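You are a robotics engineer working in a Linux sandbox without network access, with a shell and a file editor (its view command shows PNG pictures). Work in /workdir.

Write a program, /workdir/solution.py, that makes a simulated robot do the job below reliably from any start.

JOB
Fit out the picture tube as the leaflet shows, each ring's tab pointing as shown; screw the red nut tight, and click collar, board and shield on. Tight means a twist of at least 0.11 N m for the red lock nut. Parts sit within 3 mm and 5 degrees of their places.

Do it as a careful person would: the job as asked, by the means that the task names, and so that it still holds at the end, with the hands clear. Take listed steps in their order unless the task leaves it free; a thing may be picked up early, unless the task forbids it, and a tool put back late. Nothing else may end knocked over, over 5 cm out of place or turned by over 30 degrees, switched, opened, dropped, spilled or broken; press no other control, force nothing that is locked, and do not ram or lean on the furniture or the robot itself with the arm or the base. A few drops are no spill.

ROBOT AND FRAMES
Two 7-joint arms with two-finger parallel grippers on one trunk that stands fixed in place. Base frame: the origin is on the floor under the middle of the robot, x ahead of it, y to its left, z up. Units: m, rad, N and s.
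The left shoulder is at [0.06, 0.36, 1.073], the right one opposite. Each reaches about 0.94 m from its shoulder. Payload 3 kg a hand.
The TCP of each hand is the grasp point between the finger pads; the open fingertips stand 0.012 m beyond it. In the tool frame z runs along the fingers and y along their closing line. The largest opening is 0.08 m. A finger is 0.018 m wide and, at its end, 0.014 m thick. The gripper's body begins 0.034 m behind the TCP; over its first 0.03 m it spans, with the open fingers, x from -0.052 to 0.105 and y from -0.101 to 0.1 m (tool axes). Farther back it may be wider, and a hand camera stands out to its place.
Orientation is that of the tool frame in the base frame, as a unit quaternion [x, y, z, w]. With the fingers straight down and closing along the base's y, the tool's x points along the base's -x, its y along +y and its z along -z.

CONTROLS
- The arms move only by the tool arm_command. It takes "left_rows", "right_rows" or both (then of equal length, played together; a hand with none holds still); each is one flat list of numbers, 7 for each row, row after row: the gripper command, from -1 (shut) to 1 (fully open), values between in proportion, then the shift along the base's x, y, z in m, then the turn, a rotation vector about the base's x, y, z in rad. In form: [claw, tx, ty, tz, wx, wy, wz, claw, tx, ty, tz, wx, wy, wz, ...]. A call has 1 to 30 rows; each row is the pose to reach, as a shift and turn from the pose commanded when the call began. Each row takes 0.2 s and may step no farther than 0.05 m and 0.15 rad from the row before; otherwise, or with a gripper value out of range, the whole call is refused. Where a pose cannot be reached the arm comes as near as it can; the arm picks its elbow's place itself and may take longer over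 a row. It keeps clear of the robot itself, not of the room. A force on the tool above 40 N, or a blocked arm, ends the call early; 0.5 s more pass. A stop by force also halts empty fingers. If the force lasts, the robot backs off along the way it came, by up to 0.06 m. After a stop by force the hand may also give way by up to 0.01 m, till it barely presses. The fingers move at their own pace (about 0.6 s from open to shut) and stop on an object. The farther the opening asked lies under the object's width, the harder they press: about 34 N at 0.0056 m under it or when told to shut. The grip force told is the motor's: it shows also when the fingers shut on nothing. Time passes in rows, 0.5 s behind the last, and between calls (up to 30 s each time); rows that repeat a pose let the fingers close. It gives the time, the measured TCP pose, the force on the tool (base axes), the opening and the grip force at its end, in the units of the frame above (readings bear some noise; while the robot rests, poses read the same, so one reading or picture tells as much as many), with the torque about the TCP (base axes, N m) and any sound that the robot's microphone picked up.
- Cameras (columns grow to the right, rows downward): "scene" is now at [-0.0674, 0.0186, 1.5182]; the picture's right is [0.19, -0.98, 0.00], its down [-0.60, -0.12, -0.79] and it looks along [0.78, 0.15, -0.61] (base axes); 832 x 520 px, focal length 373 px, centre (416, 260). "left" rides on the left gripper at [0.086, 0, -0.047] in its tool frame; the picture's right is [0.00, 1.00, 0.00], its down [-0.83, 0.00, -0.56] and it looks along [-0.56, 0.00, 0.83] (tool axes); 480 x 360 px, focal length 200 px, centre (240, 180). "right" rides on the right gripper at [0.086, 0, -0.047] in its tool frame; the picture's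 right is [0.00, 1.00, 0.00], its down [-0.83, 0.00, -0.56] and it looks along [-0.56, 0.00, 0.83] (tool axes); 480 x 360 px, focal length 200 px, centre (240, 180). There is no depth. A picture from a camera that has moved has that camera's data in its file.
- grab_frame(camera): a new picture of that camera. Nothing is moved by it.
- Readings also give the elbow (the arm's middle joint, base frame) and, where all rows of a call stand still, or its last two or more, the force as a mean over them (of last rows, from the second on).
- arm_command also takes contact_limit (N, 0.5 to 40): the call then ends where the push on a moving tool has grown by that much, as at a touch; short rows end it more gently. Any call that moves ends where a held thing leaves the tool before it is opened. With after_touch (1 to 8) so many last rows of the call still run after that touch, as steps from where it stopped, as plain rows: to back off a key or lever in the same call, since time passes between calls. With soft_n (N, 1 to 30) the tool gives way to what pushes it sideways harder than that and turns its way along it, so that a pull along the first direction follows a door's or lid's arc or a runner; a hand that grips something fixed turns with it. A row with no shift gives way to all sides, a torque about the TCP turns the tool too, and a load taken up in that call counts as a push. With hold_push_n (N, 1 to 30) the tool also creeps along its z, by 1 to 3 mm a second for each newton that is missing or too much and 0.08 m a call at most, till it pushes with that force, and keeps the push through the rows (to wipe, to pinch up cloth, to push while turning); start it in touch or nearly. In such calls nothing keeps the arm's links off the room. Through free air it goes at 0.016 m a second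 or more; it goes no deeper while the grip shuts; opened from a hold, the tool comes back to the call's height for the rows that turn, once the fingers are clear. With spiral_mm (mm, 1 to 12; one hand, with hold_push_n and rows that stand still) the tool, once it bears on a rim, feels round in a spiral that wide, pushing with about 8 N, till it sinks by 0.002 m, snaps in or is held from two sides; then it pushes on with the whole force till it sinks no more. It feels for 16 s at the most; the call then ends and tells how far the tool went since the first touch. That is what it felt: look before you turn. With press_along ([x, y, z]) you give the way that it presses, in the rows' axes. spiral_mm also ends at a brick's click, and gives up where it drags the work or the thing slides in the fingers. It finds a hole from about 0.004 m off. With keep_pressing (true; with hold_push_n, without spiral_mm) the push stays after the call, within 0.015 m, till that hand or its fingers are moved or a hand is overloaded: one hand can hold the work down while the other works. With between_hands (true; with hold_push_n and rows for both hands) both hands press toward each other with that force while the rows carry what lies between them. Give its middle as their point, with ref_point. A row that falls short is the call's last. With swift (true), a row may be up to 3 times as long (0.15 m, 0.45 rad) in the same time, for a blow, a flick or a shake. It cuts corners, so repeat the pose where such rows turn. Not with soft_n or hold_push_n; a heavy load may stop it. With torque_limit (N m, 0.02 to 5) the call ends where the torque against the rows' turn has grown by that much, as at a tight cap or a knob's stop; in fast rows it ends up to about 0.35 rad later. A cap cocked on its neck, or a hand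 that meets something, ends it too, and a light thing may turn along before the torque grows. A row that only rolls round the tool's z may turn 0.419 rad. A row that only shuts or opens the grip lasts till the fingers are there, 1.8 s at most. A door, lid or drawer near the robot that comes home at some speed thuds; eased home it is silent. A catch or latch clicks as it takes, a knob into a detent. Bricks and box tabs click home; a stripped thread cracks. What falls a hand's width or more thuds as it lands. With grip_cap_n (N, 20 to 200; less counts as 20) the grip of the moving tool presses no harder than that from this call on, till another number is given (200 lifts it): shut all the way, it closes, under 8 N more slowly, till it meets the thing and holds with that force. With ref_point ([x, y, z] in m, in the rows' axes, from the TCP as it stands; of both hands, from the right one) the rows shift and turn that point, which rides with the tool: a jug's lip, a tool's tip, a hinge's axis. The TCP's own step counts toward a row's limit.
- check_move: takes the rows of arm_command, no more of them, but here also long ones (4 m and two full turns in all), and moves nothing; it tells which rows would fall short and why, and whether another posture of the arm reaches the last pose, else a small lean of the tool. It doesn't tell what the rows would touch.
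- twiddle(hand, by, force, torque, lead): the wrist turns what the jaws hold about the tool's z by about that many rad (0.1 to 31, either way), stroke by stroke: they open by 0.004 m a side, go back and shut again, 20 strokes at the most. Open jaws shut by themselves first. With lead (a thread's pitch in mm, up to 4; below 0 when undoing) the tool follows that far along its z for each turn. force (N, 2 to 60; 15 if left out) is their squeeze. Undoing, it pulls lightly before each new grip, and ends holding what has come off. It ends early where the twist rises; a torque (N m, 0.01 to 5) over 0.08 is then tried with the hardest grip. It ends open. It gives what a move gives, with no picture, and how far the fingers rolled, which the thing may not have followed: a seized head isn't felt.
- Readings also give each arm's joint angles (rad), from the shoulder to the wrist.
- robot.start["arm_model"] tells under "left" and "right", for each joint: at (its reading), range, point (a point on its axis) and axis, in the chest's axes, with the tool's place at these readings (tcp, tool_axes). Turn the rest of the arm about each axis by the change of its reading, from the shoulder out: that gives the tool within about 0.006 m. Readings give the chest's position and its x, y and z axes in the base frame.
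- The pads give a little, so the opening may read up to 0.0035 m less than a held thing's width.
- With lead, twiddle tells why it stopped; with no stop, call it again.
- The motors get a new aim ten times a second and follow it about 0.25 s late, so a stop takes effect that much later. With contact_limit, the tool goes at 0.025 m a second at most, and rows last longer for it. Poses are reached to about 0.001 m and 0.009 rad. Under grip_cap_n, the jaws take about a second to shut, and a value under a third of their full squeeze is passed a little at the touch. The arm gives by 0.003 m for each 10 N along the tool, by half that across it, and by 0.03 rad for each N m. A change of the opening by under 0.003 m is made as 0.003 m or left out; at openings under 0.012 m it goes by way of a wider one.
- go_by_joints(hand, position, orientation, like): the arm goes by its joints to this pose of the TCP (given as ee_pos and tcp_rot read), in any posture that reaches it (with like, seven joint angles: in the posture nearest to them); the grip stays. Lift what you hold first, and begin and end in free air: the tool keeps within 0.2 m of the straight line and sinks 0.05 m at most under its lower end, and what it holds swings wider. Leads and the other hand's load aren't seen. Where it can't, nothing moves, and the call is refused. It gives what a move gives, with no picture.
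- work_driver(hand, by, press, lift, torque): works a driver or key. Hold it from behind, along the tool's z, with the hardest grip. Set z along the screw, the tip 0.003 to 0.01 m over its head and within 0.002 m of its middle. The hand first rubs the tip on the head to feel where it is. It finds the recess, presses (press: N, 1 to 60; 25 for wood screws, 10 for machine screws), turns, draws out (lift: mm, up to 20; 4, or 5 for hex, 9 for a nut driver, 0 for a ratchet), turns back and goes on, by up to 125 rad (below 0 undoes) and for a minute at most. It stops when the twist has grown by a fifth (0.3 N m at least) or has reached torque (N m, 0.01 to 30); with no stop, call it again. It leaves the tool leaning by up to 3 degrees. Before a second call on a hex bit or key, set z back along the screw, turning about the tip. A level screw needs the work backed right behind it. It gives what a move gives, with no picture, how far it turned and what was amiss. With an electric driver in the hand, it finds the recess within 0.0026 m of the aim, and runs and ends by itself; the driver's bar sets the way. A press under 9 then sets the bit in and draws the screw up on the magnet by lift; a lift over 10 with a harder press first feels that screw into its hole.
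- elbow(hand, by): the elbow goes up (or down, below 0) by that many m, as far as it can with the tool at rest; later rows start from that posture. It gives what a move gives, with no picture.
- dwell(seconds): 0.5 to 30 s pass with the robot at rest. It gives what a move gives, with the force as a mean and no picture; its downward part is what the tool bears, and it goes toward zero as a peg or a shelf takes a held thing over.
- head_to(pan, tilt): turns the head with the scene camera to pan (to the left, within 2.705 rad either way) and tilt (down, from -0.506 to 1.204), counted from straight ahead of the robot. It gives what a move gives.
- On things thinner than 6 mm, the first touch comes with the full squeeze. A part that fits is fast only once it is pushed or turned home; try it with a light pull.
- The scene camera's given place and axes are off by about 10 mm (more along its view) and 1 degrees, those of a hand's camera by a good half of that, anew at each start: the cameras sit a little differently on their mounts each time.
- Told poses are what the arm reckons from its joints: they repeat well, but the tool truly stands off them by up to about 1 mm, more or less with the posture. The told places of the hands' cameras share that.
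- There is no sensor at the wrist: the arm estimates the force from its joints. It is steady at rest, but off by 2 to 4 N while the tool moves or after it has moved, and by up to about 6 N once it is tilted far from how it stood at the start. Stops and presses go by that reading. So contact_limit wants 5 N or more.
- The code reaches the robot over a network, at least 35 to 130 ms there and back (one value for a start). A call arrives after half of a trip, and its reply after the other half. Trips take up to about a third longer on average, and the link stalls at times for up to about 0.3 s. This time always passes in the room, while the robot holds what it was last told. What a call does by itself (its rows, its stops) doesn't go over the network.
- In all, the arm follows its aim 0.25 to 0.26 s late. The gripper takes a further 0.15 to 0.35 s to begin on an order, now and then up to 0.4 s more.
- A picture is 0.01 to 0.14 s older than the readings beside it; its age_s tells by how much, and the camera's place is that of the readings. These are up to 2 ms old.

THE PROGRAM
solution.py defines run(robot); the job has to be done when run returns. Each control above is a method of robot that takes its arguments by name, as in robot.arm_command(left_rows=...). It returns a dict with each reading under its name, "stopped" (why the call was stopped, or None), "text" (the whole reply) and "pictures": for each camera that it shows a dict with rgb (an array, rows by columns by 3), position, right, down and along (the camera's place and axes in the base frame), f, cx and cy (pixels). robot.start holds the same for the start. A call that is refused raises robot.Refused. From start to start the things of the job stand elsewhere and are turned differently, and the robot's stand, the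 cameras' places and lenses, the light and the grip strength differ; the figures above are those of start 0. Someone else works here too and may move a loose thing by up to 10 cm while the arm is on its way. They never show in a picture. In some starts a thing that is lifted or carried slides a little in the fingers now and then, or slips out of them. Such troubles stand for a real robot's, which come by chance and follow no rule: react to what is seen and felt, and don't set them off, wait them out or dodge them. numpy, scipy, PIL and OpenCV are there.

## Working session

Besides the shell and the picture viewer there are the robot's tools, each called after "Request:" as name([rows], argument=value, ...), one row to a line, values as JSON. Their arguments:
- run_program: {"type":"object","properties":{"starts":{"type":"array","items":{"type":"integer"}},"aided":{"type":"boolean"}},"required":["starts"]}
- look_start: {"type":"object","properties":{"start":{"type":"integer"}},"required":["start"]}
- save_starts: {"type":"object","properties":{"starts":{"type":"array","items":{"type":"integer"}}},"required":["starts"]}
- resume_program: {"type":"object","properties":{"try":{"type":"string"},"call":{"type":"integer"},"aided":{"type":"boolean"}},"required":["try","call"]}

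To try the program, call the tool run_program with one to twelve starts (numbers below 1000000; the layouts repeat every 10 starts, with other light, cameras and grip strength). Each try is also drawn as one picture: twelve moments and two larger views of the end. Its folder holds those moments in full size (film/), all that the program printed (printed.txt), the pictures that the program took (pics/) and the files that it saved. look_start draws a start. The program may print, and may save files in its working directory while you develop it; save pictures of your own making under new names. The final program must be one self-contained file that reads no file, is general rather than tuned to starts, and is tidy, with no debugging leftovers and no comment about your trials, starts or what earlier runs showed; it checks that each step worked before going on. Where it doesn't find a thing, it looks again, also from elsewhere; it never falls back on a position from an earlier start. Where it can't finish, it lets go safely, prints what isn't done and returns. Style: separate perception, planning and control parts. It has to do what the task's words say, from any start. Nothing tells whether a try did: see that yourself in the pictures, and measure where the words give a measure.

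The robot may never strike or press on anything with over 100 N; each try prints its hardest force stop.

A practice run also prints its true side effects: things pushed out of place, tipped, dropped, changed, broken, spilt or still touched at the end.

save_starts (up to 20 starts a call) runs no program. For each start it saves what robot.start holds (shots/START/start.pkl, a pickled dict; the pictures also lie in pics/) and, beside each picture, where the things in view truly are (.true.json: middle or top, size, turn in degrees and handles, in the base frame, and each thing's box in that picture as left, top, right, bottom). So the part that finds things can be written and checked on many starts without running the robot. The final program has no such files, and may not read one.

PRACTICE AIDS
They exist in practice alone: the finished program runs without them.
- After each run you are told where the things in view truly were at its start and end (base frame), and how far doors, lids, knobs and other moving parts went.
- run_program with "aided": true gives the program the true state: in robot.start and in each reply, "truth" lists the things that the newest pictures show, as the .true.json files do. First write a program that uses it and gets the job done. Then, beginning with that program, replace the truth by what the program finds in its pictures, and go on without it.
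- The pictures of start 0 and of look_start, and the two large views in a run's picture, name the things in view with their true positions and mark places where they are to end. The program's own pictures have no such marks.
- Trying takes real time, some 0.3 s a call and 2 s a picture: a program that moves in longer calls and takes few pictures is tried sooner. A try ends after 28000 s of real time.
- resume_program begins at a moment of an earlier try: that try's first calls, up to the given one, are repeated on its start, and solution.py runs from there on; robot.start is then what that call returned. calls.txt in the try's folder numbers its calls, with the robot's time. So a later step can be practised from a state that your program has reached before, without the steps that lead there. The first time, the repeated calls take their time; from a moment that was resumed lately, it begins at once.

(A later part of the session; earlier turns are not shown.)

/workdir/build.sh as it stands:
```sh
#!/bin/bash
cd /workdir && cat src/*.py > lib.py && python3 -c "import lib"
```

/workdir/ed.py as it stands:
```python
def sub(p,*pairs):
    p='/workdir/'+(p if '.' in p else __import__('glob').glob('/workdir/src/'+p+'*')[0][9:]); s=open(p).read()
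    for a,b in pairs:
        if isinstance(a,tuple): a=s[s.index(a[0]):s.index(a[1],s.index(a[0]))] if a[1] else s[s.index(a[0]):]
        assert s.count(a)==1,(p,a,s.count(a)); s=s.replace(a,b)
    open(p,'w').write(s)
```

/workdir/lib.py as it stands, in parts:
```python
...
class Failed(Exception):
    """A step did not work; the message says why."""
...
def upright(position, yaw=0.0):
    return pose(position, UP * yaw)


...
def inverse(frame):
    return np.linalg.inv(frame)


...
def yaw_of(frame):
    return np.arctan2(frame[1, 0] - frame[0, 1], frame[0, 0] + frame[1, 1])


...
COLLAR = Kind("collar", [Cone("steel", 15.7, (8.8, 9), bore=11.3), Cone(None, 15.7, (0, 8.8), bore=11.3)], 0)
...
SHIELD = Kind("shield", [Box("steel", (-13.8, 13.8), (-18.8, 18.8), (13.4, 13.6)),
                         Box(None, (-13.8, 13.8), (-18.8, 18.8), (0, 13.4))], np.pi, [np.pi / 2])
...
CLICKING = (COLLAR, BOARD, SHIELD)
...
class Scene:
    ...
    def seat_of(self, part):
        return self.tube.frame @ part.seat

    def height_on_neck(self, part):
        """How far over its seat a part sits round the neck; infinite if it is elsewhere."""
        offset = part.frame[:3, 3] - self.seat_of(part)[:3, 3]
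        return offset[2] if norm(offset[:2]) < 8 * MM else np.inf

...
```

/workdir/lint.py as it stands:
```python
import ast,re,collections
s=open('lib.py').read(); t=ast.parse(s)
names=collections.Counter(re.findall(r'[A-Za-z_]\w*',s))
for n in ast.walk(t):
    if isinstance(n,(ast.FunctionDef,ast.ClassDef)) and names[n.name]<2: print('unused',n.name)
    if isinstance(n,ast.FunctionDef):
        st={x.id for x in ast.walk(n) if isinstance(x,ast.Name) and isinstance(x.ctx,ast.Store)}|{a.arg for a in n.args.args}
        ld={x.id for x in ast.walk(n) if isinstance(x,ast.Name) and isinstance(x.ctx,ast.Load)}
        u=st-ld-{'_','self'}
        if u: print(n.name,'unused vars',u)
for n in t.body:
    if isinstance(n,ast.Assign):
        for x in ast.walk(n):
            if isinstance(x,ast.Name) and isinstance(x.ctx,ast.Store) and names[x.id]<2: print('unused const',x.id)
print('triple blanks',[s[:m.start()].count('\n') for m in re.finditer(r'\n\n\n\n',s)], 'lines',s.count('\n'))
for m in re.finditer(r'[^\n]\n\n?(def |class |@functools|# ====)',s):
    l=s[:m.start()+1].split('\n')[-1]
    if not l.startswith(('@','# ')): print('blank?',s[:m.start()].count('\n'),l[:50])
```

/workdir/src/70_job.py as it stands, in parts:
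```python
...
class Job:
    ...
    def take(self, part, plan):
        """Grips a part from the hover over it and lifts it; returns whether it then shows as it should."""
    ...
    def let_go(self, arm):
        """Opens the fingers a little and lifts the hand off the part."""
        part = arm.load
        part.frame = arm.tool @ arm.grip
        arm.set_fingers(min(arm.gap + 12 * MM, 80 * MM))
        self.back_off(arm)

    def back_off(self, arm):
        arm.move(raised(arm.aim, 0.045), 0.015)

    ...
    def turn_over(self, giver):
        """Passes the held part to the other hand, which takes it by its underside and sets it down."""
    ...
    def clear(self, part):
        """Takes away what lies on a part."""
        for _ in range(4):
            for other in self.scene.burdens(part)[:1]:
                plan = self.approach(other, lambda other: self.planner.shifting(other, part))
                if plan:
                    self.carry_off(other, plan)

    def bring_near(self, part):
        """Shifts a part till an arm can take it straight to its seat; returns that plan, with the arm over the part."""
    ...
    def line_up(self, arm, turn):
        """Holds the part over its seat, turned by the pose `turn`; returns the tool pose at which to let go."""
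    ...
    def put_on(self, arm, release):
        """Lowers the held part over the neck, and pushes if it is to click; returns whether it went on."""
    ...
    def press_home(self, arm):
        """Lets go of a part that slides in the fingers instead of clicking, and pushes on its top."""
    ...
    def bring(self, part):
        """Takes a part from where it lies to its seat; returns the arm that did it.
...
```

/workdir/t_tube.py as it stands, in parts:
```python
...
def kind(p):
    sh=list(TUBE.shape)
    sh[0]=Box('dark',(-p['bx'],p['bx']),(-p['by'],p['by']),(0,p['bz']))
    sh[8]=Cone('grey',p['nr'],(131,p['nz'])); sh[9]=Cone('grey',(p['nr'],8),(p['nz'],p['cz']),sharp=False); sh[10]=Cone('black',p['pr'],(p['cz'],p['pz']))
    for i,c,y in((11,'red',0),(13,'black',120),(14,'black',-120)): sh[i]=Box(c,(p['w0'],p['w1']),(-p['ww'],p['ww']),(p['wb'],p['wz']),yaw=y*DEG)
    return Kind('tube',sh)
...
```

```bash
cd /workdir; cat > /tmp/e1.py <<'E'
from ed import sub
sub('70', (('''    def bring(self, part):''','''    def turn_tab'''),'''    def bring(self, part):
        """Takes a part from where it lies to its seat; returns the arm that did it.

        After a fall, a collar that has not clicked on the neck or a shield whose holes do not show is turned over.
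        """
        self.clear(part)
        plan = self.bring_near(part)
        arm, turn = plan.arm, upright((0, 0, 0), yaw_of(inverse(self.scene.seat_of(part)) @ plan.goal))
        on_neck = np.isfinite(self.scene.height_on_neck(part))
        shown = self.take(part, plan)
        if part.turnovers and (part.kind is COLLAR and on_neck or part.kind is SHIELD and not shown):
            self.turn_over(arm)
            part.turnovers -= 1
            return self.bring(part)
        for _ in range(3):
            if self.put_on(arm, self.line_up(arm, turn)):
                if part.kind in CLICKING and not self.link.fast:
                    self.press_home(arm)
                else:
                    self.let_go(arm)
                return arm
            self.back_off(arm)
        raise Failed(f"the {part.kind.name} does not go on")

'''),
('''        part.turnovers -= 1
        offer,''','''        offer,'''),
('''            part.lost = True
            raise Failed(f"the {part.kind.name} does not click")''','''            part.lost = part.kind is not COLLAR  # the neck keeps the collar where it is
            raise Failed(f"the {part.kind.name} does not click")'''))
E
python3 - < /tmp/e1.py; ./build.sh; python3 lint.py; grep -n "def turn_over" -A6 src/70_job.py
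python3 mkres.py 47 103 find_things086 '
c=parts[9]; c.turnovers=2
job.arms[0].parked=True
do(9,10)
print("clicked", job.link.fast)
s=parts[11]
plan=job.approach(s, job.planner.next_move)
job.take(s, plan)
job.turn_over(plan.arm)
s.lost=True; s.views=[]; s.turnovers=2
do(11)
print("clicked", job.link.fast)
'; awk '/ATTEMPT shield/{f=1} f' runs/047_start95/log.txt | cut -c1-220 | head -40; sed -n 1,40p runs/047_start101/log.txt | cut -c1-220
```

```text
edges unused vars {'eye'}
triple blanks [] lines 2855
282:    def turn_over(self, giver):
283-        """Passes the held part to the other hand, which takes it by its underside and sets it down."""
284-        part, taker = giver.load, self.arms[giver is self.arms[0]]
285-        offer, catch, grasp = self.planner.handover(giver, taker)
286-        self.go(giver, offer)
287-        giver.settle(offer)
288-        taker.opening = grasp.opening
 669 c324 ATTEMPT shield
 669 c324  APPROACH shield
 680 c331   confirm v78 shield [621.9, -216.2, 866.6] y-98 t19 | 0.73/0.23 0.90/0.87 0.70/0.45 0.80/0.89
 690 c337   confirm v80 shield [622.1, -216.3, 866.8] y-98 t19 | 0.30/0.39 0.37/0.74 0.51/0.26 0.61/0.77
 690 c337  TAKE shield right yaw 90 lean 18 cost 6.7 goal [0.693, 0.138, 1.079]
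 696 c340     r arm_com {'contact_limit': 6} [619.2, -216.7, 878.3] F [-1.0, -1.0, 0.9] gap 0.0413 J3 0.016 []
 700 c344   held_pose v81 shield [622.2, -215.9, 912.2] y-97 t19 d[-0.5  0.2 -0.1  0.2  0.5 -0.9] | 0.66/0.82 0.60/0.80
 700 c344  LINE_UP
 710 c347   held_pose v82 shield [692.4, 137.4, 1098.6] y83 t1 d[ 0.2  0.1 -0.  -0.1  0.5  0.6] | 0.64/0.88 0.63/0.87
 710 c347   track_tube v82 [693.1, 131.8, 859.5] y-96 t0 | 0.59/0.62
 713 c349  PUT_ON
 715 c350     r arm_com {'contact_limit': 6} [693.2, 137.4, 1096.6] F [-2.9, -1.0, 3.3] gap 0.0275 J3 0.377 ['stopped in row 7 (right hand): TOUCH']
 716 c351     r arm_com {'contact_limit': 6} [693.0, 137.6, 1096.5] F [-2.1, -0.2, 2.6] gap 0.0275 J3 0.375 ['stopped in row 4 (right hand): TOUCH']
 719 c352     r arm_com {'hold_push_n': 29} [693.1, 138.0, 1093.7] F [1.4, 0.4, 27.3] gap 0.0275 J3 0.372 []
 720 c353  PRESS_HOME
 728 c359     r arm_com {'contact_limit': 6} [697.6, 137.8, 1108.7] F [-2.5, -1.2, -0.8] gap 0.0 J3 0.36 ['stopped in row 6 (right hand): TOUCH']
 731 c360     r arm_com {'hold_push_n': 30} [697.2, 137.3, 1107.0] F [1.0, -0.5, 30.2] gap 0.0 J3 0.367 ['heard: snap']
 734 c362     r arm_com {} [695.7, 137.0, 1130.8] F [-4.5, 0.3, -0.2] gap 0.0 J3 0.22 ['right hand out of reach, approached as far as the arm can: row 3 (row 3: the arm is stretched; short by 0.016 m and 0.0 rad)']
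 734 c362   FAILED the right arm did not get through (it fell short)
 734 c362 RECOVER
 735 c363    r arm_com {'contact_limit': 15} [694.5, 134.8, 1137.4] F [-1.9, -0.3, 0.0] gap 0.0 J3 -0.002 ['right hand out of reach, approached as far as the arm can: row 3 (row 3: the arm is stretched; short by 0.005 m 
 735 c363 ATTEMPT shield
   0 c0   SURVEY
  43 c32   find_things v16 tube [728, 196, 860]; coil [673, 441, 860]; yoke [701, 481, 864]; purple ring [680, 17, 876]; spacer [747, 22, 877]; green ring [684, -49, 875]; spacer [752, -44, 876]; yellow ring [689, -116, 
  43 c32  GAUGE_TUBE
  79 c38   track_tube v19 [727.6, 195.9, 859.7] y177 t0 | 0.57/0.88
  79 c38  ATTEMPT coil
  79 c38   APPROACH coil
  84 c42    confirm v21 coil [673.4, 440.5, 859.7] y175 t0 | 0.92/0.92 0.92/0.92 0.89/0.92 0.89/0.92
  84 c42   TAKE coil left yaw 95 lean 0 cost 0.5 goal [0.728, 0.196, 0.882]
  90 c45      l arm_com {'contact_limit': 6} [593.7, 393.0, 872.3] F [-0.4, 0.3, -0.8] gap 0.0234 J3 0.161 ['stopped in row 10 (left hand): TOUCH']
  95 c50    held_pose v22 coil [671.6, 440.1, 893.6] y175 t9 d[-0.  -1.5 13.2  8.8 -1.1 -0.2] | 0.90/0.90 0.91/0.95
  95 c50   LINE_UP
 104 c52    held_pose v23 coil [724.9, 195.3, 1111.3] y176 t12 d[-0.6 -1.1  4.1  3.2  0.4  0.3] | 0.93/0.84 0.90/0.97
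 104 c52    track_tube v23 [727.6, 195.9, 859.7] y177 t0 LOST | 0.04/0.03
 104 c52    FAILED the tube does not show where it stood
 104 c52  RECOVER
 107 c53     l arm_com {'contact_limit': 15} [649.5, 146.5, 1181.3] F [-0.8, 0.9, -3.5] gap 0.009 J3 0.363 []
 107 c53   SET_DOWN
 121 c55    held_pose v24 coil [669.8, 440.1, 873.3] y174 t11 d[-0.   0.1 -0.3 -0.7 -0.5  0.3] | 0.95/0.89 0.92/0.90
 124 c57      l arm_com {'contact_limit': 6} [594.7, 392.3, 873.6] F [-0.9, 1.5, 0.3] gap 0.009 J3 0.101 ['stopped in row 9 (left hand): TOUCH']
 128 c60  ATTEMPT coil
 128 c60   GAUGE_TUBE
 128 c60    FIND tube
 134 c64     find_things v26 tube [637, 211, 860]; coil [672, 440, 843]; yoke [701, 481, 864]; purple ring [680, 17, 876]; spacer [747, 22, 877]; green ring [684, -49, 875]; spacer [752, -44, 876]; yellow ring [689, -116
 143 c70    track_tube v29 [637.7, 210.9, 859.9] y176 t0 | 0.52/0.81
 143 c70   APPROACH coil
 143 c70   FAILED the coil is out of reach
 143 c70  RECOVER
 147 c71     l arm_com {'contact_limit': 15} [722.1, 213.2, 1179.7] F [0.0, 1.3, -1.5] gap 0.0211 J3 0.223 []
 147 c71  ATTEMPT coil
 147 c71   FIND coil
 152 c75    find_things v31 tube [638, 211, 860]; coil [675, 439, 860]; yoke [701, 481, 864]; purple ring [680, 17, 876]; spacer [747, 22, 877]; green ring [684, -49, 875]; spacer [752, -44, 876]; yellow ring [689, -116,
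 152 c75   APPROACH coil
 163 c81    confirm v33 coil [674.4, 439.1, 860.0] y174 t0 | 0.92/0.95 0.90/0.95 0.88/0.91 0.88/0.91
 163 c81   TAKE coil left yaw 85 lean 0 cost 0.4 goal [0.638, 0.211, 0.882]
 171 c86      l arm_com {'contact_limit': 6} [743.1, 376.5, 872.3] F [-1.1, 0.8, -1.2] gap 0.0238 J3 -0.059 ['stopped in row 10 (left hand): TOUCH']
 176 c91    held_pose v34 coil [673.3, 437.3, 899.0] y175 t5 d[-1.3 -0.1  8.8 -5.4 -1.2 -0.9] | 0.89/0.89 0.93/0.97
 176 c91   LINE_UP
 183 c93    held_pose v35 coil [639.0, 211.2, 1115.4] y176 t8 d[ 0.1  0.8  4.6 -2.8 -0.3 -0.2] | 0.94/0.98 0.94/0.98
 183 c93    track_tube v35 [637.3, 210.8, 859.9] y176 t0 | 0.52/0.69
 186 c96   PUT_ON
```

Request:
resume_program(try="047_start103", call=337, aided=true)

```text
start 103: the program ran to its end; ended at 1095 s after 209 calls; force stops 0; side effects: none; picture: runs/048_start103/film.png
truly, at the start (base frame, m): picture tube middle [0.705, 0.044, 0.968], turned -85.0 degrees; blue degaussing coil middle [0.786, 0.298, 0.865], turned 91.0 degrees; deflection yoke middle [0.94, 0.112, 0.902], turned 136.0 degrees; purple magnet ring middle [0.725, -0.12, 0.878], turned -90.0 degrees; white spacer middle [0.8, -0.12, 0.878], turned -90.0 degrees; green magnet ring middle [0.725, -0.187, 0.878], turned -90.0 degrees; white spacer middle [0.8, -0.187, 0.878], turned -90.0 degrees; yellow magnet ring middle [0.725, -0.253, 0.878], turned -90.0 degrees; white spacer middle [0.8, -0.253, 0.878], turned -90.0 degrees; red lock nut middle [0.8, -0.32, 0.88], turned 0.0 degrees; steel neck collar middle [0.732, -0.32, 0.88], turned 0.0 degrees; brown neck board middle [0.946, 0.4, 0.875], turned 87.0 degrees; tin shield middle [0.739, -0.389, 0.867], turned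 86.0 degrees; ring board middle [0.745, -0.22, 0.869], turned -90.0 degrees
truly, at the end (base frame, m): picture tube middle [0.705, 0.044, 0.968], turned -85.0 degrees; blue degaussing coil middle [0.704, 0.045, 0.887], turned 95.0 degrees; deflection yoke middle [0.704, 0.044, 0.999], turned -84.0 degrees; purple magnet ring middle [0.703, 0.052, 1.006], turned -177.0 degrees; white spacer middle [0.704, 0.044, 1.027], turned -89.0 degrees; green magnet ring middle [0.697, 0.043, 1.015], turned -85.0 degrees; white spacer middle [0.704, 0.044, 1.01], turned -82.0 degrees; yellow magnet ring middle [0.705, 0.037, 1.023], turned 6.0 degrees; white spacer middle [0.705, 0.044, 1.019], turned -85.0 degrees; red lock nut middle [0.704, 0.044, 1.034], turned -8.0 degrees; steel neck collar middle [0.705, 0.044, 1.045], turned -42.0 degrees; brown neck board middle [0.705, 0.044, 1.076], turned -86.0 degrees; tin shield middle [0.711, 0.045, 1.087], turned -84.0 degrees
truly, parts that move: small spray bottle trigger turns from 0 (shut) to 20 (open) degrees: -0 at the start, -0 to -0 on the way, -0 at the end; right door of the cupboard turns from 0 (shut) to 110 (open) degrees: 0 at the start, 0 to 0 on the way, 0 at the end
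759 attempt: the collar does not click
789 go: the collar slipped out of the fingers
clicked True
clicked True
```

```bash
cd /workdir; grep -v "TOUCH" runs/048_start103/log.txt | cut -c1-200 | grep -v "track_tube\|LINE_UP\|PUT_ON" | head -90
```

```text
   0 c0   ATTEMPT collar
   0 c0    FIND collar
 709 c5     find_things v2 tube [704, 45, 860]; collar [685, -131, 870]; board [816, 397, 860]; shield [738, -389, 860]; ring board [745, -219, 859]; yoke rest [992, 192, 860]; board rest [960, 355, 8
 709 c5    APPROACH collar
 717 c10    confirm v4 collar [684.5, -131.1, 868.5] y0 t0 ERR [-0.5 -0.1  1. ] yaw 0 tilt 180 | 0.88/0.69 0.87/0.67 0.81/0.74 0.82/0.75
 717 c10   TAKE collar right yaw 60 lean -10 cost 1.0 goal [0.704, 0.045, 1.04]
 731 c20    held_pose v5 collar [683.8, -130.5, 915.9] y0 t0 ERR [-1.2  0.5  0.4] yaw 0 tilt 180 d[-0.1  0.1 -0.3 -0.2 -0.6  0. ] | 0.50/0.72 0.50/0.73
 736 c22    held_pose v6 collar [703.0, 45.9, 1086.3] y5 t0 ERR [-1.  -0.1  0.8] yaw 0 tilt 180 d[ 0.  -0.1 -0.  -0.   0.1  0. ] | 0.50/0.80 0.50/0.81
 745 c26      r arm_com {'hold_push_n': 29} [703.3, 42.5, 1052.0] F [-2.8, -0.9, 28.3] gap 0.0305 J3 0.01 []
 746 c27   PRESS_HOME
 757 c34      r arm_com {'hold_push_n': 30} [707.3, 49.7, 1062.4] F [-3.6, -1.7, 30.0] gap 0.0244 J3 0.028 []
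 759 c36   FAILED the collar does not click
 759 c36  RECOVER
 762 c37     r arm_com {'contact_limit': 15} [706.7, 49.3, 1143.8] F [-0.4, 1.2, -0.3] gap 0.0244 J3 0.035 []
 762 c37  ATTEMPT collar
 762 c37   APPROACH collar
 771 c42    confirm v8 collar [703.6, 44.5, 1041.4] y3 t0 ERR [-0.4 -0.5  1.9] yaw 0 tilt 180 | 0.50/0.70 0.50/0.71 0.50/0.71 0.50/0.70
 771 c42   TAKE collar right yaw 180 lean 10 cost 1.1 goal [0.704, 0.045, 1.04]
 776 c45      r arm_com {'contact_limit': 6} [702.0, 44.4, 1057.0] F [-0.5, -0.2, -0.5] gap 0.0454 J3 0.236 []
 780 c49    held_pose v9 collar [703.9, 44.5, 1088.1] y3 t1 ERR [-0.1 -0.5  0.6] yaw 0 tilt 180 d[ 1.4  0.   0.6 -0.   0.8 -0. ] | 0.50/0.66 0.50/0.66
 780 c49   TURN_OVER
 789 c50       r arm_com {} [732.6, -188.7, 1182.6] F [-0.6, 1.0, -0.2] gap 0.0123 J3 0.077 ['heard: thud', 'stopped in row 16 (right hand): the held thing left the tool']
 789 c50     FAILED the collar slipped out of the fingers
 789 c50  RECOVER
 791 c51     r arm_com {'contact_limit': 15} [731.4, -188.5, 1206.8] F [-0.6, 0.2, 0.5] gap 0.0 J3 0.086 ['right hand out of reach, approached as far as the arm can: row 8 (row 8: the arm is stretched
 791 c51  ATTEMPT collar
 791 c51   FIND collar
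 802 c56    find_things v11 tube [704, 45, 860]; collar [692, -132, 869]; board [816, 397, 860]; shield [738, -389, 860]; ring board [745, -219, 859]; yoke rest [992, 192, 860]; board rest [960, 355, 
 802 c56   APPROACH collar
 807 c60    confirm v13 collar [691.6, -131.4, 869.0] y0 t0 ERR [-0.4 -0.4  1.5] yaw 0 tilt 0 | 0.85/0.88 0.87/0.89 0.82/0.90 0.82/0.90
 807 c60   TAKE collar right yaw 45 lean -10 cost 1.0 goal [0.704, 0.045, 1.04]
 822 c70    held_pose v14 collar [691.3, -131.6, 916.8] y0 t0 ERR [-0.7 -0.6  1.3] yaw 0 tilt 0 d[ 0.5 -0.1  0.1  0.1  0.2 -0. ] | 0.50/0.93 0.50/0.93
 825 c72    held_pose v15 collar [703.1, 45.6, 1086.5] y5 t0 ERR [-1.  -0.4  1. ] yaw 0 tilt 0 d[ 0.  -0.  -0.   0.1  0.  -0. ] | 0.50/0.94 0.50/0.94
 838 c76      r arm_com {'hold_push_n': 15, 'spiral_mm': 4} [702.5, 41.8, 1057.0] F [-0.4, 1.8, 1.1] gap 0.0302 J3 0.204 ['the right tool went since the first touch: [-0.0008, -0.001, 0.0001]', 'stopp
 841 c77      r arm_com {'hold_push_n': 29} [702.6, 41.8, 1055.6] F [-5.3, -0.3, 28.0] gap 0.0302 J3 0.206 ['heard: snap']
 845 c80  ATTEMPT board
 845 c80   APPROACH board
 856 c86    confirm v17 board [816.1, 397.2, 859.6] y13 t0 ERR [ 1.1  0.2 -0.1] yaw 0 tilt 0 | 0.44/0.73 0.45/0.73 0.44/0.73 0.45/0.73
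 856 c86   TAKE board left yaw 90 lean 0 cost 1.7 goal [0.704, 0.045, 1.065]
 862 c89      l arm_com {'contact_limit': 6} [815.9, 397.1, 876.6] F [0.1, 0.7, 1.2] gap 0.0801 J3 -0.159 []
 866 c93    held_pose v18 board [816.8, 398.2, 907.3] y14 t0 ERR [ 0.8  0.2 -0.4] yaw 1 tilt 1 d[-0.3 -0.   0.2  0.3 -0.2 -0.4] | 0.39/0.72 0.37/0.73
 875 c96    held_pose v19 board [703.9, 45.9, 1086.2] y-176 t0 ERR [-0.1 -0.2 -0.5] yaw 0 tilt 0 d[-0.1  0.1  0.3  0.1  0.3  0.1] | 0.57/0.69 0.56/0.69
 882 c100     l arm_com {'hold_push_n': 15, 'spiral_mm': 4} [704.7, 44.5, 1082.7] F [-0.2, 1.5, 1.3] gap 0.0647 J3 0.36 ['the left tool went since the first touch: [0.0001, -0.0002, -0.007]', 'stopped
 885 c101     l arm_com {'hold_push_n': 29} [704.5, 44.0, 1081.2] F [-3.4, 3.0, 27.7] gap 0.0647 J3 0.36 ['heard: snap']
 889 c104 APPROACH shield
 900 c110  confirm v21 shield [737.7, -389.1, 860.7] y177 t0 ERR [-1.3 -0.1  0.5] yaw 1 tilt 0 | 0.86/0.97 0.89/0.97 0.87/0.97 0.88/0.68
 900 c110 TAKE shield right yaw 270 lean -18 cost 6.2 goal [0.71, 0.045, 1.08]
 912 c118  held_pose v22 shield [736.4, -389.4, 907.7] y177 t0 ERR [-0.6 -0.4  0.5] yaw 1 tilt 0 d[ 0.5  0.   0.2 -0.2 -0.  -0.3] | 0.22/0.84 0.44/0.38
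 912 c118 TURN_OVER
 935 c127    l arm_com {'contact_limit': 8} [677.0, 97.2, 1173.1] F [0.3, 0.1, -0.7] gap 0.0518 J3 -0.318 []
 940 c130  SET_DOWN
 950 c134   held_pose v23 shield [730.3, 227.2, 891.2] y-123 t0 ERR [ 0.3  1.2 -0. ] yaw -0 tilt 180 dNONE | 0.03/0.29 0.09/0.09
 958 c139 ATTEMPT shield
 958 c139  FIND shield
 966 c144   find_things v25 tube [704, 45, 860]; shield [733, 226, 859]; ring board [745, -219, 859]; yoke rest [992, 192, 860]; board rest [960, 355, 861] | 0.75/0.41 0.67/0.45 0.72/0.68 0.69/0.80 0.
 966 c144  APPROACH shield
 976 c149   confirm v27 shield [730.6, 227.7, 861.0] y-123 t0 | 0.81/0.77 0.86/0.54 0.79/0.74 0.81/0.75
 976 c149  TAKE shield left yaw 0 lean 0 cost 1.1 goal [0.71, 0.045, 1.08]
 983 c154     l arm_com {'contact_limit': 6} [731.1, 227.3, 876.9] F [1.9, 1.5, 0.9] gap 0.0521 J3 -0.079 []
 987 c158   held_pose v28 shield [730.8, 228.2, 907.9] y-123 t0 ERR [0.8 2.2 0.7] yaw 0 tilt 180 dNONE | 0.01/0.26 0.16/0.24
 987 c158  TURN_OVER
1013 c167     r arm_com {'contact_limit': 8} [679.8, -18.1, 1170.3] F [-0.8, 2.1, 0.7] gap 0.0414 J3 0.101 []
1018 c170   SET_DOWN
1030 c174    held_pose v29 shield [678.6, -113.2, 898.8] y28 t2 ERR [-1.3  0.6 -3.4] yaw 1 tilt 0 d[ 0.6  0.2  0.  -0.  -2.  -0.4] | 0.47/0.62 0.18/0.31
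1038 c179  APPROACH shield
1058 c190   confirm v31 shield [679.8, -111.4, 868.2] y27 t4 ERR [0.3 0.6 0. ] yaw -0 tilt 0 | 0.74/0.76 0.78/0.81 0.74/0.75 0.78/0.82
1058 c190  TAKE shield left yaw 180 lean 18 cost 5.7 goal [0.71, 0.045, 1.08]
1064 c193     l arm_com {'contact_limit': 6} [678.1, -112.8, 887.1] F [1.7, 0.3, -1.1] gap 0.0529 J3 -0.086 []
1069 c197   held_pose v32 shield [680.6, -109.8, 917.0] y26 t3 ERR [1.  1.  1.8] yaw -1 tilt 0 d[-0.2  0.1 -0.1 -0.3  1.2  0.7] | 0.55/0.72 0.60/0.79
1074 c199   held_pose v33 shield [712.0, 46.5, 1099.8] y5 t2 ERR [1.7 1.4 1.6] yaw -0 tilt 3 d[ 0.5  0.   0.2 -0.1  2.2  0.2] | 0.58/0.86 0.62/0.84
1082 c203     l arm_com {'hold_push_n': 15, 'spiral_mm': 4} [709.2, 44.3, 1098.3] F [-0.1, -0.4, 2.6] gap 0.0375 J3 -0.052 ['the left tool went since the first touch: [0.001, -0.0007, -0.0045]', 'hear
```

```bash
cd /workdir; cat src/10_geometry.py src/32_fit.py
```

```text
# ======================================================================================
# Geometry
# ======================================================================================

def pose(position=(0, 0, 0), turn=(0, 0, 0)):
    """The pose at `position`, turned by the rotation vector `turn`."""
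    result = np.eye(4)
    result[:3, :3] = cv2.Rodrigues(np.array(turn, float))[0]
    result[:3, 3] = position
    return result


def upright(position, yaw=0.0):
    return pose(position, UP * yaw)


def shifted(frame, shift):
    result = frame.copy()
    result[..., :3, 3] += shift
    return result


def raised(frame, height):
    return shifted(frame, np.multiply.outer(height, UP))


def placed_at(frame, position):
    return shifted(frame, position - frame[:3, 3])


def nudged(frame, step):
    """`frame` shifted by step[:3] and turned about its origin by step[3:], in outer axes."""
    return placed_at(pose(turn=step[3:]) @ frame, frame[:3, 3] + step[:3])


def step_between(start, end):
    """The step for which nudged(start, step) is `end`."""
    turn = Rotation.from_matrix(end[:3, :3] @ start[:3, :3].T).as_rotvec()
    return np.r_[end[:3, 3] - start[:3, 3], turn]


def close(first, second, distance, angle):
    step = step_between(first, second)
    return norm(step[:3]) < distance and norm(step[3:]) < angle


def inverse(frame):
    return np.linalg.inv(frame)


def apply(frame, points):
    return points @ frame[:3, :3].T + frame[:3, 3]


def norm(vectors):
    return np.linalg.norm(vectors, axis=-1)


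def unit(vectors):
    return vectors / np.maximum(norm(vectors), 1e-12)[..., None]


def heading(bearing):
    """The level unit vector with that bearing."""
    return np.stack([np.cos(bearing), np.sin(bearing), 0 * bearing], -1)


def wrap(angle, period=2 * np.pi):
    return (angle + period / 2) % period - period / 2


def yaw_of(frame):
    return np.arctan2(frame[1, 0] - frame[0, 1], frame[0, 0] + frame[1, 1])


def tilt_of(frame):
    return np.arccos(np.clip(frame[2, 2], -1, 1))


def tool_pose(position, yaw=0.0, lean=(0.0, 0.0)):
    """A hand that points down with its camera toward -x, leant about x and y, then turned by `yaw`."""
    return upright(position, yaw) @ pose(turn=(*lean, 0)) @ pose(turn=(0, np.pi, 0))


def yaw_and_lean(tool):
    """The arguments with which tool_pose gives the orientation of `tool`."""
    hand = tool @ pose(turn=(0, np.pi, 0))
    yaw = yaw_of(hand)
    return yaw, Rotation.from_matrix((upright((0, 0, 0), -yaw) @ hand)[:3, :3]).as_rotvec()[:2]


def spread(low, high, spacing):
    """The middles of equal pieces, about `spacing` long, of the range from low to high."""
    count = max(1, int(round((high - low) / spacing)))
    return low + (np.arange(count) + 0.5) * (high - low) / count


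class Box:
    """A block with the given x, y and z ranges in mm, turned by `yaw` about the z axis."""

    def __init__(self, colour, x, y, z, yaw=0.0, sharp=True):
        self.colour, self.sharp = colour, sharp
        self.low, self.high = np.array([x, y, z], float).T * MM
        self.axes = upright((0, 0, 0), yaw)[:3, :3]

    def distance(self, points):
        points = points @ self.axes
        beyond = np.maximum(self.low - points, points - self.high)
        return norm(np.maximum(beyond, 0)) + np.minimum(beyond.max(-1), 0)

    def hit(self, origins, rays):
        """How far each ray goes till it meets the solid (infinite where it misses)."""
        origins, rays = origins @ self.axes, rays @ self.axes + 1e-12
        first, second = (self.low - origins) / rays, (self.high - origins) / rays
        enter, leave = np.minimum(first, second).max(-1), np.maximum(first, second).min(-1)
        return np.where((enter < leave) & (enter > 0), enter, np.inf)

    def edges(self, eye, spacing):
        """Points and directions of the lines that may show as edges from `eye`."""
        points, directions = [], []
        for axis in range(3):
            others = [a for a in range(3) if a != axis]
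            along = spread(self.low[axis], self.high[axis], spacing)
            for corner in itertools.product(*[(self.low[a], self.high[a]) for a in others]):
                line = np.empty((len(along), 3))
                line[:, axis], line[:, others] = along, corner
                points.append(line)
                directions.append(np.tile(np.eye(3)[axis], (len(along), 1)))
        return np.concatenate(points) @ self.axes.T, np.concatenate(directions) @ self.axes.T


class Cone:
    """An upright cylinder or cut cone, maybe with a bore; sizes in mm."""

    def __init__(self, colour, radius, z, bore=0.0, at=(0, 0), sharp=True):
        self.colour, self.sharp = colour, sharp
        self.radii, self.heights = np.broadcast_to(radius, 2) * MM, np.array(z) * MM
        self.bore, self.middle = bore * MM, np.array([*at, 0]) * MM
        self.slope = np.diff(self.radii)[0] / np.diff(self.heights)[0]

    def _radius(self, z):
        return self.radii[0] + self.slope * (z - self.heights[0])

    def distance(self, points):
        points = points - self.middle
        radial, z = norm(points[..., :2]), points[..., 2]
        foot = np.clip(z + (radial - self._radius(z)) * self.slope / (1 + self.slope ** 2), *self.heights)
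        side = np.hypot(radial - self._radius(foot), z - foot)
        ends = [np.hypot(np.maximum(radial - r, 0), z - height) for r, height in zip(self.radii, self.heights)]
        inside = (radial < self._radius(z)) & (self.heights[0] < z) & (z < self.heights[1])
        return np.minimum(side, np.minimum(*ends)) * np.where(inside, -1, 1)

    @staticmethod
    def _within(origins, rays, radius, growth):
        """The stretch of each ray that lies within a radius that grows along it."""
        a = (rays[..., :2] ** 2).sum(-1) - growth ** 2 + 1e-12
        b = (origins[..., :2] * rays[..., :2]).sum(-1) - radius * growth
        c = (origins[..., :2] ** 2).sum(-1) - radius ** 2
        root = np.sqrt(np.maximum(b * b - a * c, 0)) / np.abs(a)
        near, far = -b / a - root, -b / a + root
        return (np.where(a > 0, near, np.where(growth > 0, far, -np.inf)),
                np.where(a > 0, far, np.where(growth > 0, np.inf, near)))

    def hit(self, origins, rays):
        origins, rise = origins - self.middle, rays[..., 2] + 1e-12
        first, second = ((height - origins[..., 2]) / rise for height in self.heights)
        enter, leave = self._within(origins, rays, self._radius(origins[..., 2]), self.slope * rise)
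        enter, leave = np.maximum(enter, np.minimum(first, second)), np.minimum(leave, np.maximum(first, second))
        if self.bore:
            hole, wall = self._within(origins, rays, self.bore, 0.0)
            enter = np.where((hole < enter) & (enter < wall), wall, enter)
        return np.where((enter < leave) & (enter > 0), enter, np.inf)

    def edges(self, eye, spacing):
        points, directions = [], []
        circles = list(zip(self.radii, self.heights)) + [(self.bore, z) for z in self.heights if self.bore]
        for radius, z in circles:
            angles = spread(0, 2 * np.pi, spacing / radius)
            outward = heading(angles)
            points.append(outward * radius + UP * z)
            directions.append(np.cross(UP, outward))
        eye = eye - self.middle
        cosine = self._radius(eye[2]) / max(norm(eye[:2]), 1e-9)
        if abs(cosine) < 1:
            z = spread(*self.heights, spacing)
            for angle in np.arctan2(eye[1], eye[0]) + np.arccos(cosine) * np.array([-1, 1]):
                outward = heading(angle)
                points.append(np.outer(self._radius(z), outward) + np.outer(z, UP))
                directions.append(np.tile(unit(UP + self.slope * outward), (len(z), 1)))
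        return np.concatenate(points) + self.middle, np.concatenate(directions)


class Loop:
    """A level loop of round wire in the shape of a rounded rectangle; sizes in mm."""

    POWER = 5

    def __init__(self, colour, half_sizes, radius):
        self.colour, self.sharp = colour, True
        self.half, self.radius = np.array(half_sizes) * MM, radius * MM

    def _across(self, points):
        """The level offset of points from the wire's middle line, and the way outward."""
        scaled = points[..., :2] / self.half + 1e-9
        size = (np.abs(scaled) ** self.POWER).sum(-1, keepdims=True) ** (1 / self.POWER)
        slope = np.sign(scaled) * np.abs(scaled / size) ** (self.POWER - 1) / self.half
        return (size[..., 0] - 1) / norm(slope), unit(slope)

    def line(self, angles):
        """Points of the middle line at the given bearings, and the wire's direction there."""
        ways = np.c_[np.cos(angles), np.sin(angles)]
        points = ways / (np.abs(ways / self.half) ** self.POWER).sum(1, keepdims=True) ** (1 / self.POWER)
        outward = np.c_[self._across(points)[1], np.zeros(len(ways))]
        return np.c_[points, np.full(len(ways), self.radius)], np.cross(UP, outward)

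    def distance(self, points):
        return np.hypot(self._across(points)[0], points[..., 2] - self.radius) - self.radius

    def hit(self, origins, rays):
        reach = (self.radius - origins[..., 2]) / (rays[..., 2] + 1e-12)
        offset, outward = self._across(origins + reach[..., None] * rays)
        steepness = np.abs(rays[..., 2]) / np.hypot(rays[..., 2], (rays[..., :2] * outward).sum(-1))
        return np.where((np.abs(offset) * steepness < self.radius) & (reach > 0), reach, np.inf)

    def edges(self, eye, spacing):
        points, directions = self.line(spread(0, 2 * np.pi, spacing / self.half.mean()))
        side = unit(np.cross(directions, points - eye)) * self.radius
        return np.r_[points + side, points - side], np.r_[directions, directions]


class Moved:
    """A solid put at another pose."""

    def __init__(self, solid, frame):
        self.colour, self.sharp = solid.colour, solid.sharp
        self.solid, self.frame, self.back = solid, frame, inverse(frame)

    def distance(self, points):
        return self.solid.distance(apply(self.back, points))

    def hit(self, origins, rays):
        return self.solid.hit(apply(self.back, origins), rays @ self.frame[:3, :3])

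    def edges(self, eye, spacing):
        points, directions = self.solid.edges(apply(self.back, eye), spacing)
        return apply(self.frame, points), directions @ self.back[:3, :3]


class Kind:
    """One sort of thing.  Its frame lies at the middle of its underside, with x to its front."""

    def __init__(self, name, shape, period=2 * np.pi, mistakes=()):
        self.name, self.shape = name, shape
        self.period = period  # the turn after which it looks the same; 0 for a round thing
        self.mistakes = mistakes  # turns after which it looks nearly the same
        self.skin = np.concatenate([solid.edges(UP, 6 * MM)[0] for solid in shape])
        self.radius = norm(self.skin[:, :2]).max()
        self.bottom, self.height = self.skin[:, 2].min(), self.skin[:, 2].max()


class Body:
    """A thing of some kind at some pose."""

    def __init__(self, kind, frame):
        self.kind, self.frame = kind, frame

    def distance(self, points, reach=np.inf):
        """The distance of points from the body; beyond `reach`, a lower bound of it."""
        local = apply(inverse(self.frame), points)
        distances = np.max([norm(local[:, :2]) - self.kind.radius, local[:, 2] - self.kind.height,
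                            self.kind.bottom - local[:, 2]], 0)
        near = distances < reach
        if near.any():
            distances[near] = np.min([solid.distance(local[near]) for solid in self.kind.shape], 0)
        return distances


def cast(bodies, eye, rays):
    """How far each ray from `eye` goes, the number of the solid it meets (-1: none), and the solids."""
    reach, index, solids = np.full(len(rays), 1e6), np.full(len(rays), -1), []
    for body in bodies:
        kind, origin, local = body.kind, apply(inverse(body.frame), eye), rays @ body.frame[:3, :3]
        middle, half = (kind.height + kind.bottom) / 2, (kind.height - kind.bottom) / 2
        near = np.flatnonzero(norm(np.cross(local, origin - middle * UP)) < 1.05 * np.hypot(kind.radius, half))
        for number, solid in enumerate(kind.shape if len(near) else ()):
            hits = solid.hit(origin, local[near])
            first = hits < reach[near]
            reach[near[first]], index[near[first]] = hits[first], len(solids) + number
        solids += kind.shape
    return reach, index, solids


def colour_samples(kind, frame, eye, rays, cell, others=()):
    """What a grid of rays would show of a part, as {colour: (points, weights)}.

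    The points are in the part's frame.  Those of a colour weigh positive, those just beside
    it negative, so that a perfect match sums to 1.  `cell` is the grid's pitch at the part.
    """
    reach, index, solids = cast([Body(kind, frame), *others], eye, rays.reshape(-1, 3))
    reach, index = reach.reshape(rays.shape[:2]), index.reshape(rays.shape[:2])
    own = (index >= 0) & (index < len(kind.shape))
    names = [solid.colour for solid in solids] + ["nothing"]
    found = {}
    for colour in sorted({solid.colour for solid in kind.shape} - {None}):
        inside = own & np.array([name == colour for name in names])[index]
        if inside.sum() < 4:
            continue
        gap, nearest = ndimage.distance_transform_edt(~inside, return_indices=True)
        differs = np.array([not alike(name, colour) if name else colour == "hole" for name in names])[index]
        beside = differs & (gap * cell < max(3.5 * MM, 0.06 * kind.radius, 1.5 * cell))
        depth = np.where(own, reach, reach[tuple(nearest)])
        points, weights = [], []
        for cells, sign in ((inside, 1), (beside, -1)):
            chosen = np.flatnonzero(cells)
            chosen = chosen[np.random.default_rng(0).permutation(len(chosen))[:120]]
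            points.append(eye + rays.reshape(-1, 3)[chosen] * depth.ravel()[chosen, None])
            weights.append(np.full(len(chosen), sign * inside.sum() ** 0.33 / max(len(chosen), 20)))
        found[colour] = (apply(inverse(frame), np.concatenate(points)), np.concatenate(weights))
    total = sum(weights[weights > 0].sum() for _, weights in found.values())
    return {colour: (points, weights / total) for colour, (points, weights) in found.items()}


class Template:
    """The colours that a view should show of a part at about a given pose."""

    def __init__(self, kind, frame, view, others=()):
        self.view, self.samples = view, {}
        pixels, depth = view.project(apply(frame, kind.skin))
        scale = view.focal / max(np.median(depth), 0.03)
        low = np.maximum(pixels.min(0) - 5 * MM * scale, 0)
        high = np.minimum(pixels.max(0) + 5 * MM * scale, view.rgb.shape[1::-1])
        inside = ((pixels >= low) & (pixels <= high)).all(1).mean()
        self.size = 0.0
        if (high - low).min() > 4 and inside > 0:
            pitch = max((high - low).max() / 70, 0.7)
            grid = np.dstack(np.meshgrid(*[np.arange(a, b, pitch) for a, b in zip(low, high)]))
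            others = [*others, view.body]
            self.samples = colour_samples(kind, frame, view.eye, view.rays(grid), pitch / scale, others)
            self.size = scale * inside ** 2 * bool(self.samples)

    def scores(self, frames):
        """How well the picture fits the part at each of these poses (1: perfectly)."""
        total = np.zeros(len(frames))
        local = (inverse(self.view.camera) @ frames)[:, :3].astype(np.float32)
        for colour, (points, weights) in self.samples.items():
            seen = np.float32(np.c_[points, np.ones(len(points))]) @ local.transpose(0, 2, 1)
            pixels = seen[..., :2] * (self.view.focal / np.maximum(seen[..., 2:], 1e-3)) + self.view.centre
            total += sample(self.view.colour(colour), pixels) @ weights
        return total


def colour_scores(templates, frames):
    sizes = np.array([template.size for template in templates])
    return sizes @ [template.scores(frames) for template in templates] / max(sizes.sum(), 1e-9)


def visible_edges(kind, frame, view, others):
    """The edges of a part that a view should show: points and directions in the part's
    frame, and the colours on their two sides (None where unknown or the same)."""
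    eye = apply(inverse(frame), view.eye)
    spacing = max(2 * norm(eye) / view.focal, kind.radius / 40)
    edges = [(*solid.edges(eye, spacing), number) for number, solid in enumerate(kind.shape) if solid.sharp]
    points, directions = (np.concatenate([edge[k] for edge in edges]) for k in (0, 1))
    owner = np.concatenate([np.full(len(edge[0]), edge[2]) for edge in edges])
    pixels, across = edge_pixels(view, frame, points, directions)
    keep = ((pixels > 6) & (pixels < np.subtract(view.rgb.shape[1::-1], 7))).all(1)
    points, directions, owner, pixels, across = (a[keep] for a in (points, directions, owner, pixels, across))
    bodies = [Body(kind, frame), *others, view.body]
    rays = view.rays(np.concatenate([pixels + shift * across for shift in (-0.3, 0.3, -3, 3)]))
    reach, index, solids = cast(bodies, view.eye, rays)
    behind, index = reach.reshape(4, -1) - norm(apply(frame, points) - view.eye), index.reshape(4, -1)
    mine = index[:2] == owner
    outline = (mine[0] != mine[1]) & (np.where(mine[0], behind[1], behind[0]) > -1.5 * MM)
    crease = mine.all(0) & (behind[:2].max(0) > -0.6 * MM)
    names = np.array([solid.colour for solid in solids] + [None], object)
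    at_hand = (index >= len(solids) - len(view.body.kind.shape)).any(0)
    keep = (outline | crease) & ~at_hand
    sides = names[index[:2, keep]]
    sides[:, [alike(*pair) for pair in sides.T]] = None
    return points[keep], directions[keep], sides


def edge_pixels(view, frame, points, directions):
    """Where edge points lie in a view, and the unit steps across the edges there."""
    pixels = view.project(apply(frame, points))[0]
    along = unit(view.project(apply(frame, points + 0.1 * MM * directions))[0] - pixels)
    return pixels, np.c_[-along[:, 1], along[:, 0]]


def match_edges(view, pixels, across, sides, slack):
    """How far across each edge the picture's edge lies, and how clear that is (0 to 1)."""
    offsets = np.arange(-2.5 * slack - 2, 2.5 * slack + 2.1, 0.5)
    line = pixels[:, None] + offsets[:, None] * across[:, None]
    colours = sample(view.smooth, line)
    slope = norm(colours[:, 2:] - colours[:, :-2])[:, 1:-1]
    change = np.zeros(line.shape[:2])
    for colour in set(sides.ravel()) - {None}:
        sign = (sides[1] == colour) * 1.0 - (sides[0] == colour)
        change += sign[:, None] * sample(view.colour(colour), line)
    known = (sides != None).any(0)[:, None]  # noqa: E711
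    expected = np.where(known, np.clip(0.3 + 1.5 * (change[:, 4:] - change[:, :-4]), 0, 1), 0.5)
    offsets = offsets[2:-2]
    peak = (slope[:, 1:-1] >= slope[:, 2:]) & (slope[:, 1:-1] > slope[:, :-2])
    clear = (slope / (slope + 0.08) * expected)[:, 1:-1] * peak
    best = (clear * np.exp(-0.5 * (offsets[1:-1] / slack) ** 2)).argmax(1)
    rows = np.arange(len(best))
    before, top, after = (slope[rows, best + k] for k in range(3))
    fine = 0.25 * (before - after) / np.minimum(before - 2 * top + after, -1e-6)
    return offsets[best + 1] + np.clip(fine, -0.25, 0.25), clear[rows, best]


def best_turn(kind, frame, views, others, span):
    """The turn about its axis, within `span`, at which a round part's blocks lie best on the pictures' edges."""
    blocks, body = (Kind(kind.name, [solid for solid in kind.shape if isinstance(solid, sort)]) for sort in (Box, Cone))
    turns = np.arange(-span, span, 0.4 * DEG)
    scores = -(turns / span) ** 2
    for view in views:
        points, directions, _ = visible_edges(blocks, frame, view, [Body(body, frame), *others])
        for number, turn in enumerate(turns if len(points) else ()):
            pixels, across = edge_pixels(view, frame @ upright((0, 0, 0), turn), points, directions)
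            steps = np.array([across, across[:, ::-1] * (-1, 1)])
            slope, other_way = norm(sample(view.smooth, pixels + steps) - sample(view.smooth, pixels - steps))
            scores[number] += (np.maximum(slope - other_way, 0) / (slope + 0.08)).sum()
    return turns[ndimage.gaussian_filter1d(scores, 1).argmax()]


class Fit:
    """Finds the pose of a part in some views, near a guess.

    `doubt` holds the guess's likely error along and about the axes of the pose `pivot` (else
    the base's axes through the part); `others` are bodies that may hide the part.
    Results: frame, score (colours), support (edges), and how far it lies off the guess (surprise).
    """

    def __init__(self, kind, views, guess, doubt, pivot=None, others=(), search=True):
        self.kind, self.views, self.guess, self.others = kind, views, guess, list(others)
        pivot = pose(guess[:3, 3]) if pivot is None else pivot
        self.basis = np.kron(np.eye(2), pivot[:3, :3]) * doubt
        self.basis[:3, 3:] = np.cross(self.basis[3:, 3:].T, guess[:3, 3] - pivot[:3, 3]).T
        self.frame, self.support = guess, 0.0
        coloured = any(solid.colour for solid in kind.shape)
        if search and coloured:
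            self._search()
        for slack in (2.0, 1.2, 0.8):
            self._snap(slack)
            if kind is YOKE and slack == 2.0:
                self._turn()
        self.score = colour_scores(self._templates(), self.frame[None])[0] if coloured else 0.5
        self.surprise = norm(np.linalg.solve(self.basis, step_between(self.guess, self.frame)))
        self.merit = self.score + self.support
        self.good = self.score > 0.2 and self.support > 0.5

    def _templates(self):
        return [Template(self.kind, self.frame, view, self.others) for view in self.views]

    def _search(self):
        """A narrowing random search for the pose at which the colours fit best."""
        random, middle, width = np.random.default_rng(0), np.zeros(6), np.full(6, 1.2)
        for round_number in range(6):
            if round_number % 3 == 0:
                templates = self._templates()
            tries = middle + width * np.r_[np.zeros((1, 6)), random.normal(size=(250, 6))]
            steps = tries @ self.basis.T
            frames = np.tile(self.guess, (len(steps), 1, 1))
            frames[:, :3, :3] = Rotation.from_rotvec(steps[:, 3:]).as_matrix() @ self.guess[:3, :3]
            frames[:, :3, 3] += steps[:, :3]
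            order = np.argsort(0.004 * (tries ** 2).sum(1) - colour_scores(templates, frames))
            middle, width = tries[order[0]], 0.45 * width + 0.3 * tries[order[:12]].std(0)
            self.frame = frames[order[0]]

    def _turn(self):
        """Finds the turn of a part that shows it only by a few small blocks."""
        turn = upright((0, 0, 0), best_turn(self.kind, self.frame, self.views, self.others, 15 * DEG))
        self.frame = self.frame @ turn
        self.guess = self.guess @ upright((0, 0, 0), yaw_of(inverse(self.guess) @ self.frame))

    def _snap(self, slack):
        """Gauss-Newton steps that lay the part's edges on those in the pictures."""
        edges = [(view, *visible_edges(self.kind, self.frame, view, self.others)) for view in self.views]
        edges = [edge for edge in edges if len(edge[1]) > 8]
        prior = np.linalg.inv(self.basis @ self.basis.T)
        for _ in range(4 if edges else 0):
            system, pull, agree = prior.copy(), prior @ step_between(self.frame, self.guess), []
            for view, points, directions, sides in edges:
                pixels, across = edge_pixels(view, self.frame, points, directions)
                miss, clear = match_edges(view, pixels, across, sides, slack)
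                world = apply(self.frame, points)
                scale = view.focal / view.project(world)[1]
                slope = np.c_[across, -(across * (pixels - view.centre)).sum(1) / view.focal]
                slope = slope @ view.camera[:3, :3].T * scale[:, None]
                slope = np.c_[slope, np.cross(world - self.frame[:3, 3], slope)]
                weight = clear / (1 + (miss / (0.6 * slack)) ** 2) ** 2 * min(1, 150 / len(miss)) / 0.7 ** 2
                system += slope.T @ (slope * weight[:, None])
                pull += slope.T @ (weight * miss)
                agree.append((clear > 0.15) & (np.abs(miss) < np.maximum(1, 0.6 * MM * scale)))
            self.frame = nudged(self.frame, np.linalg.solve(system, pull))
            self.support = np.concatenate(agree).mean()
```

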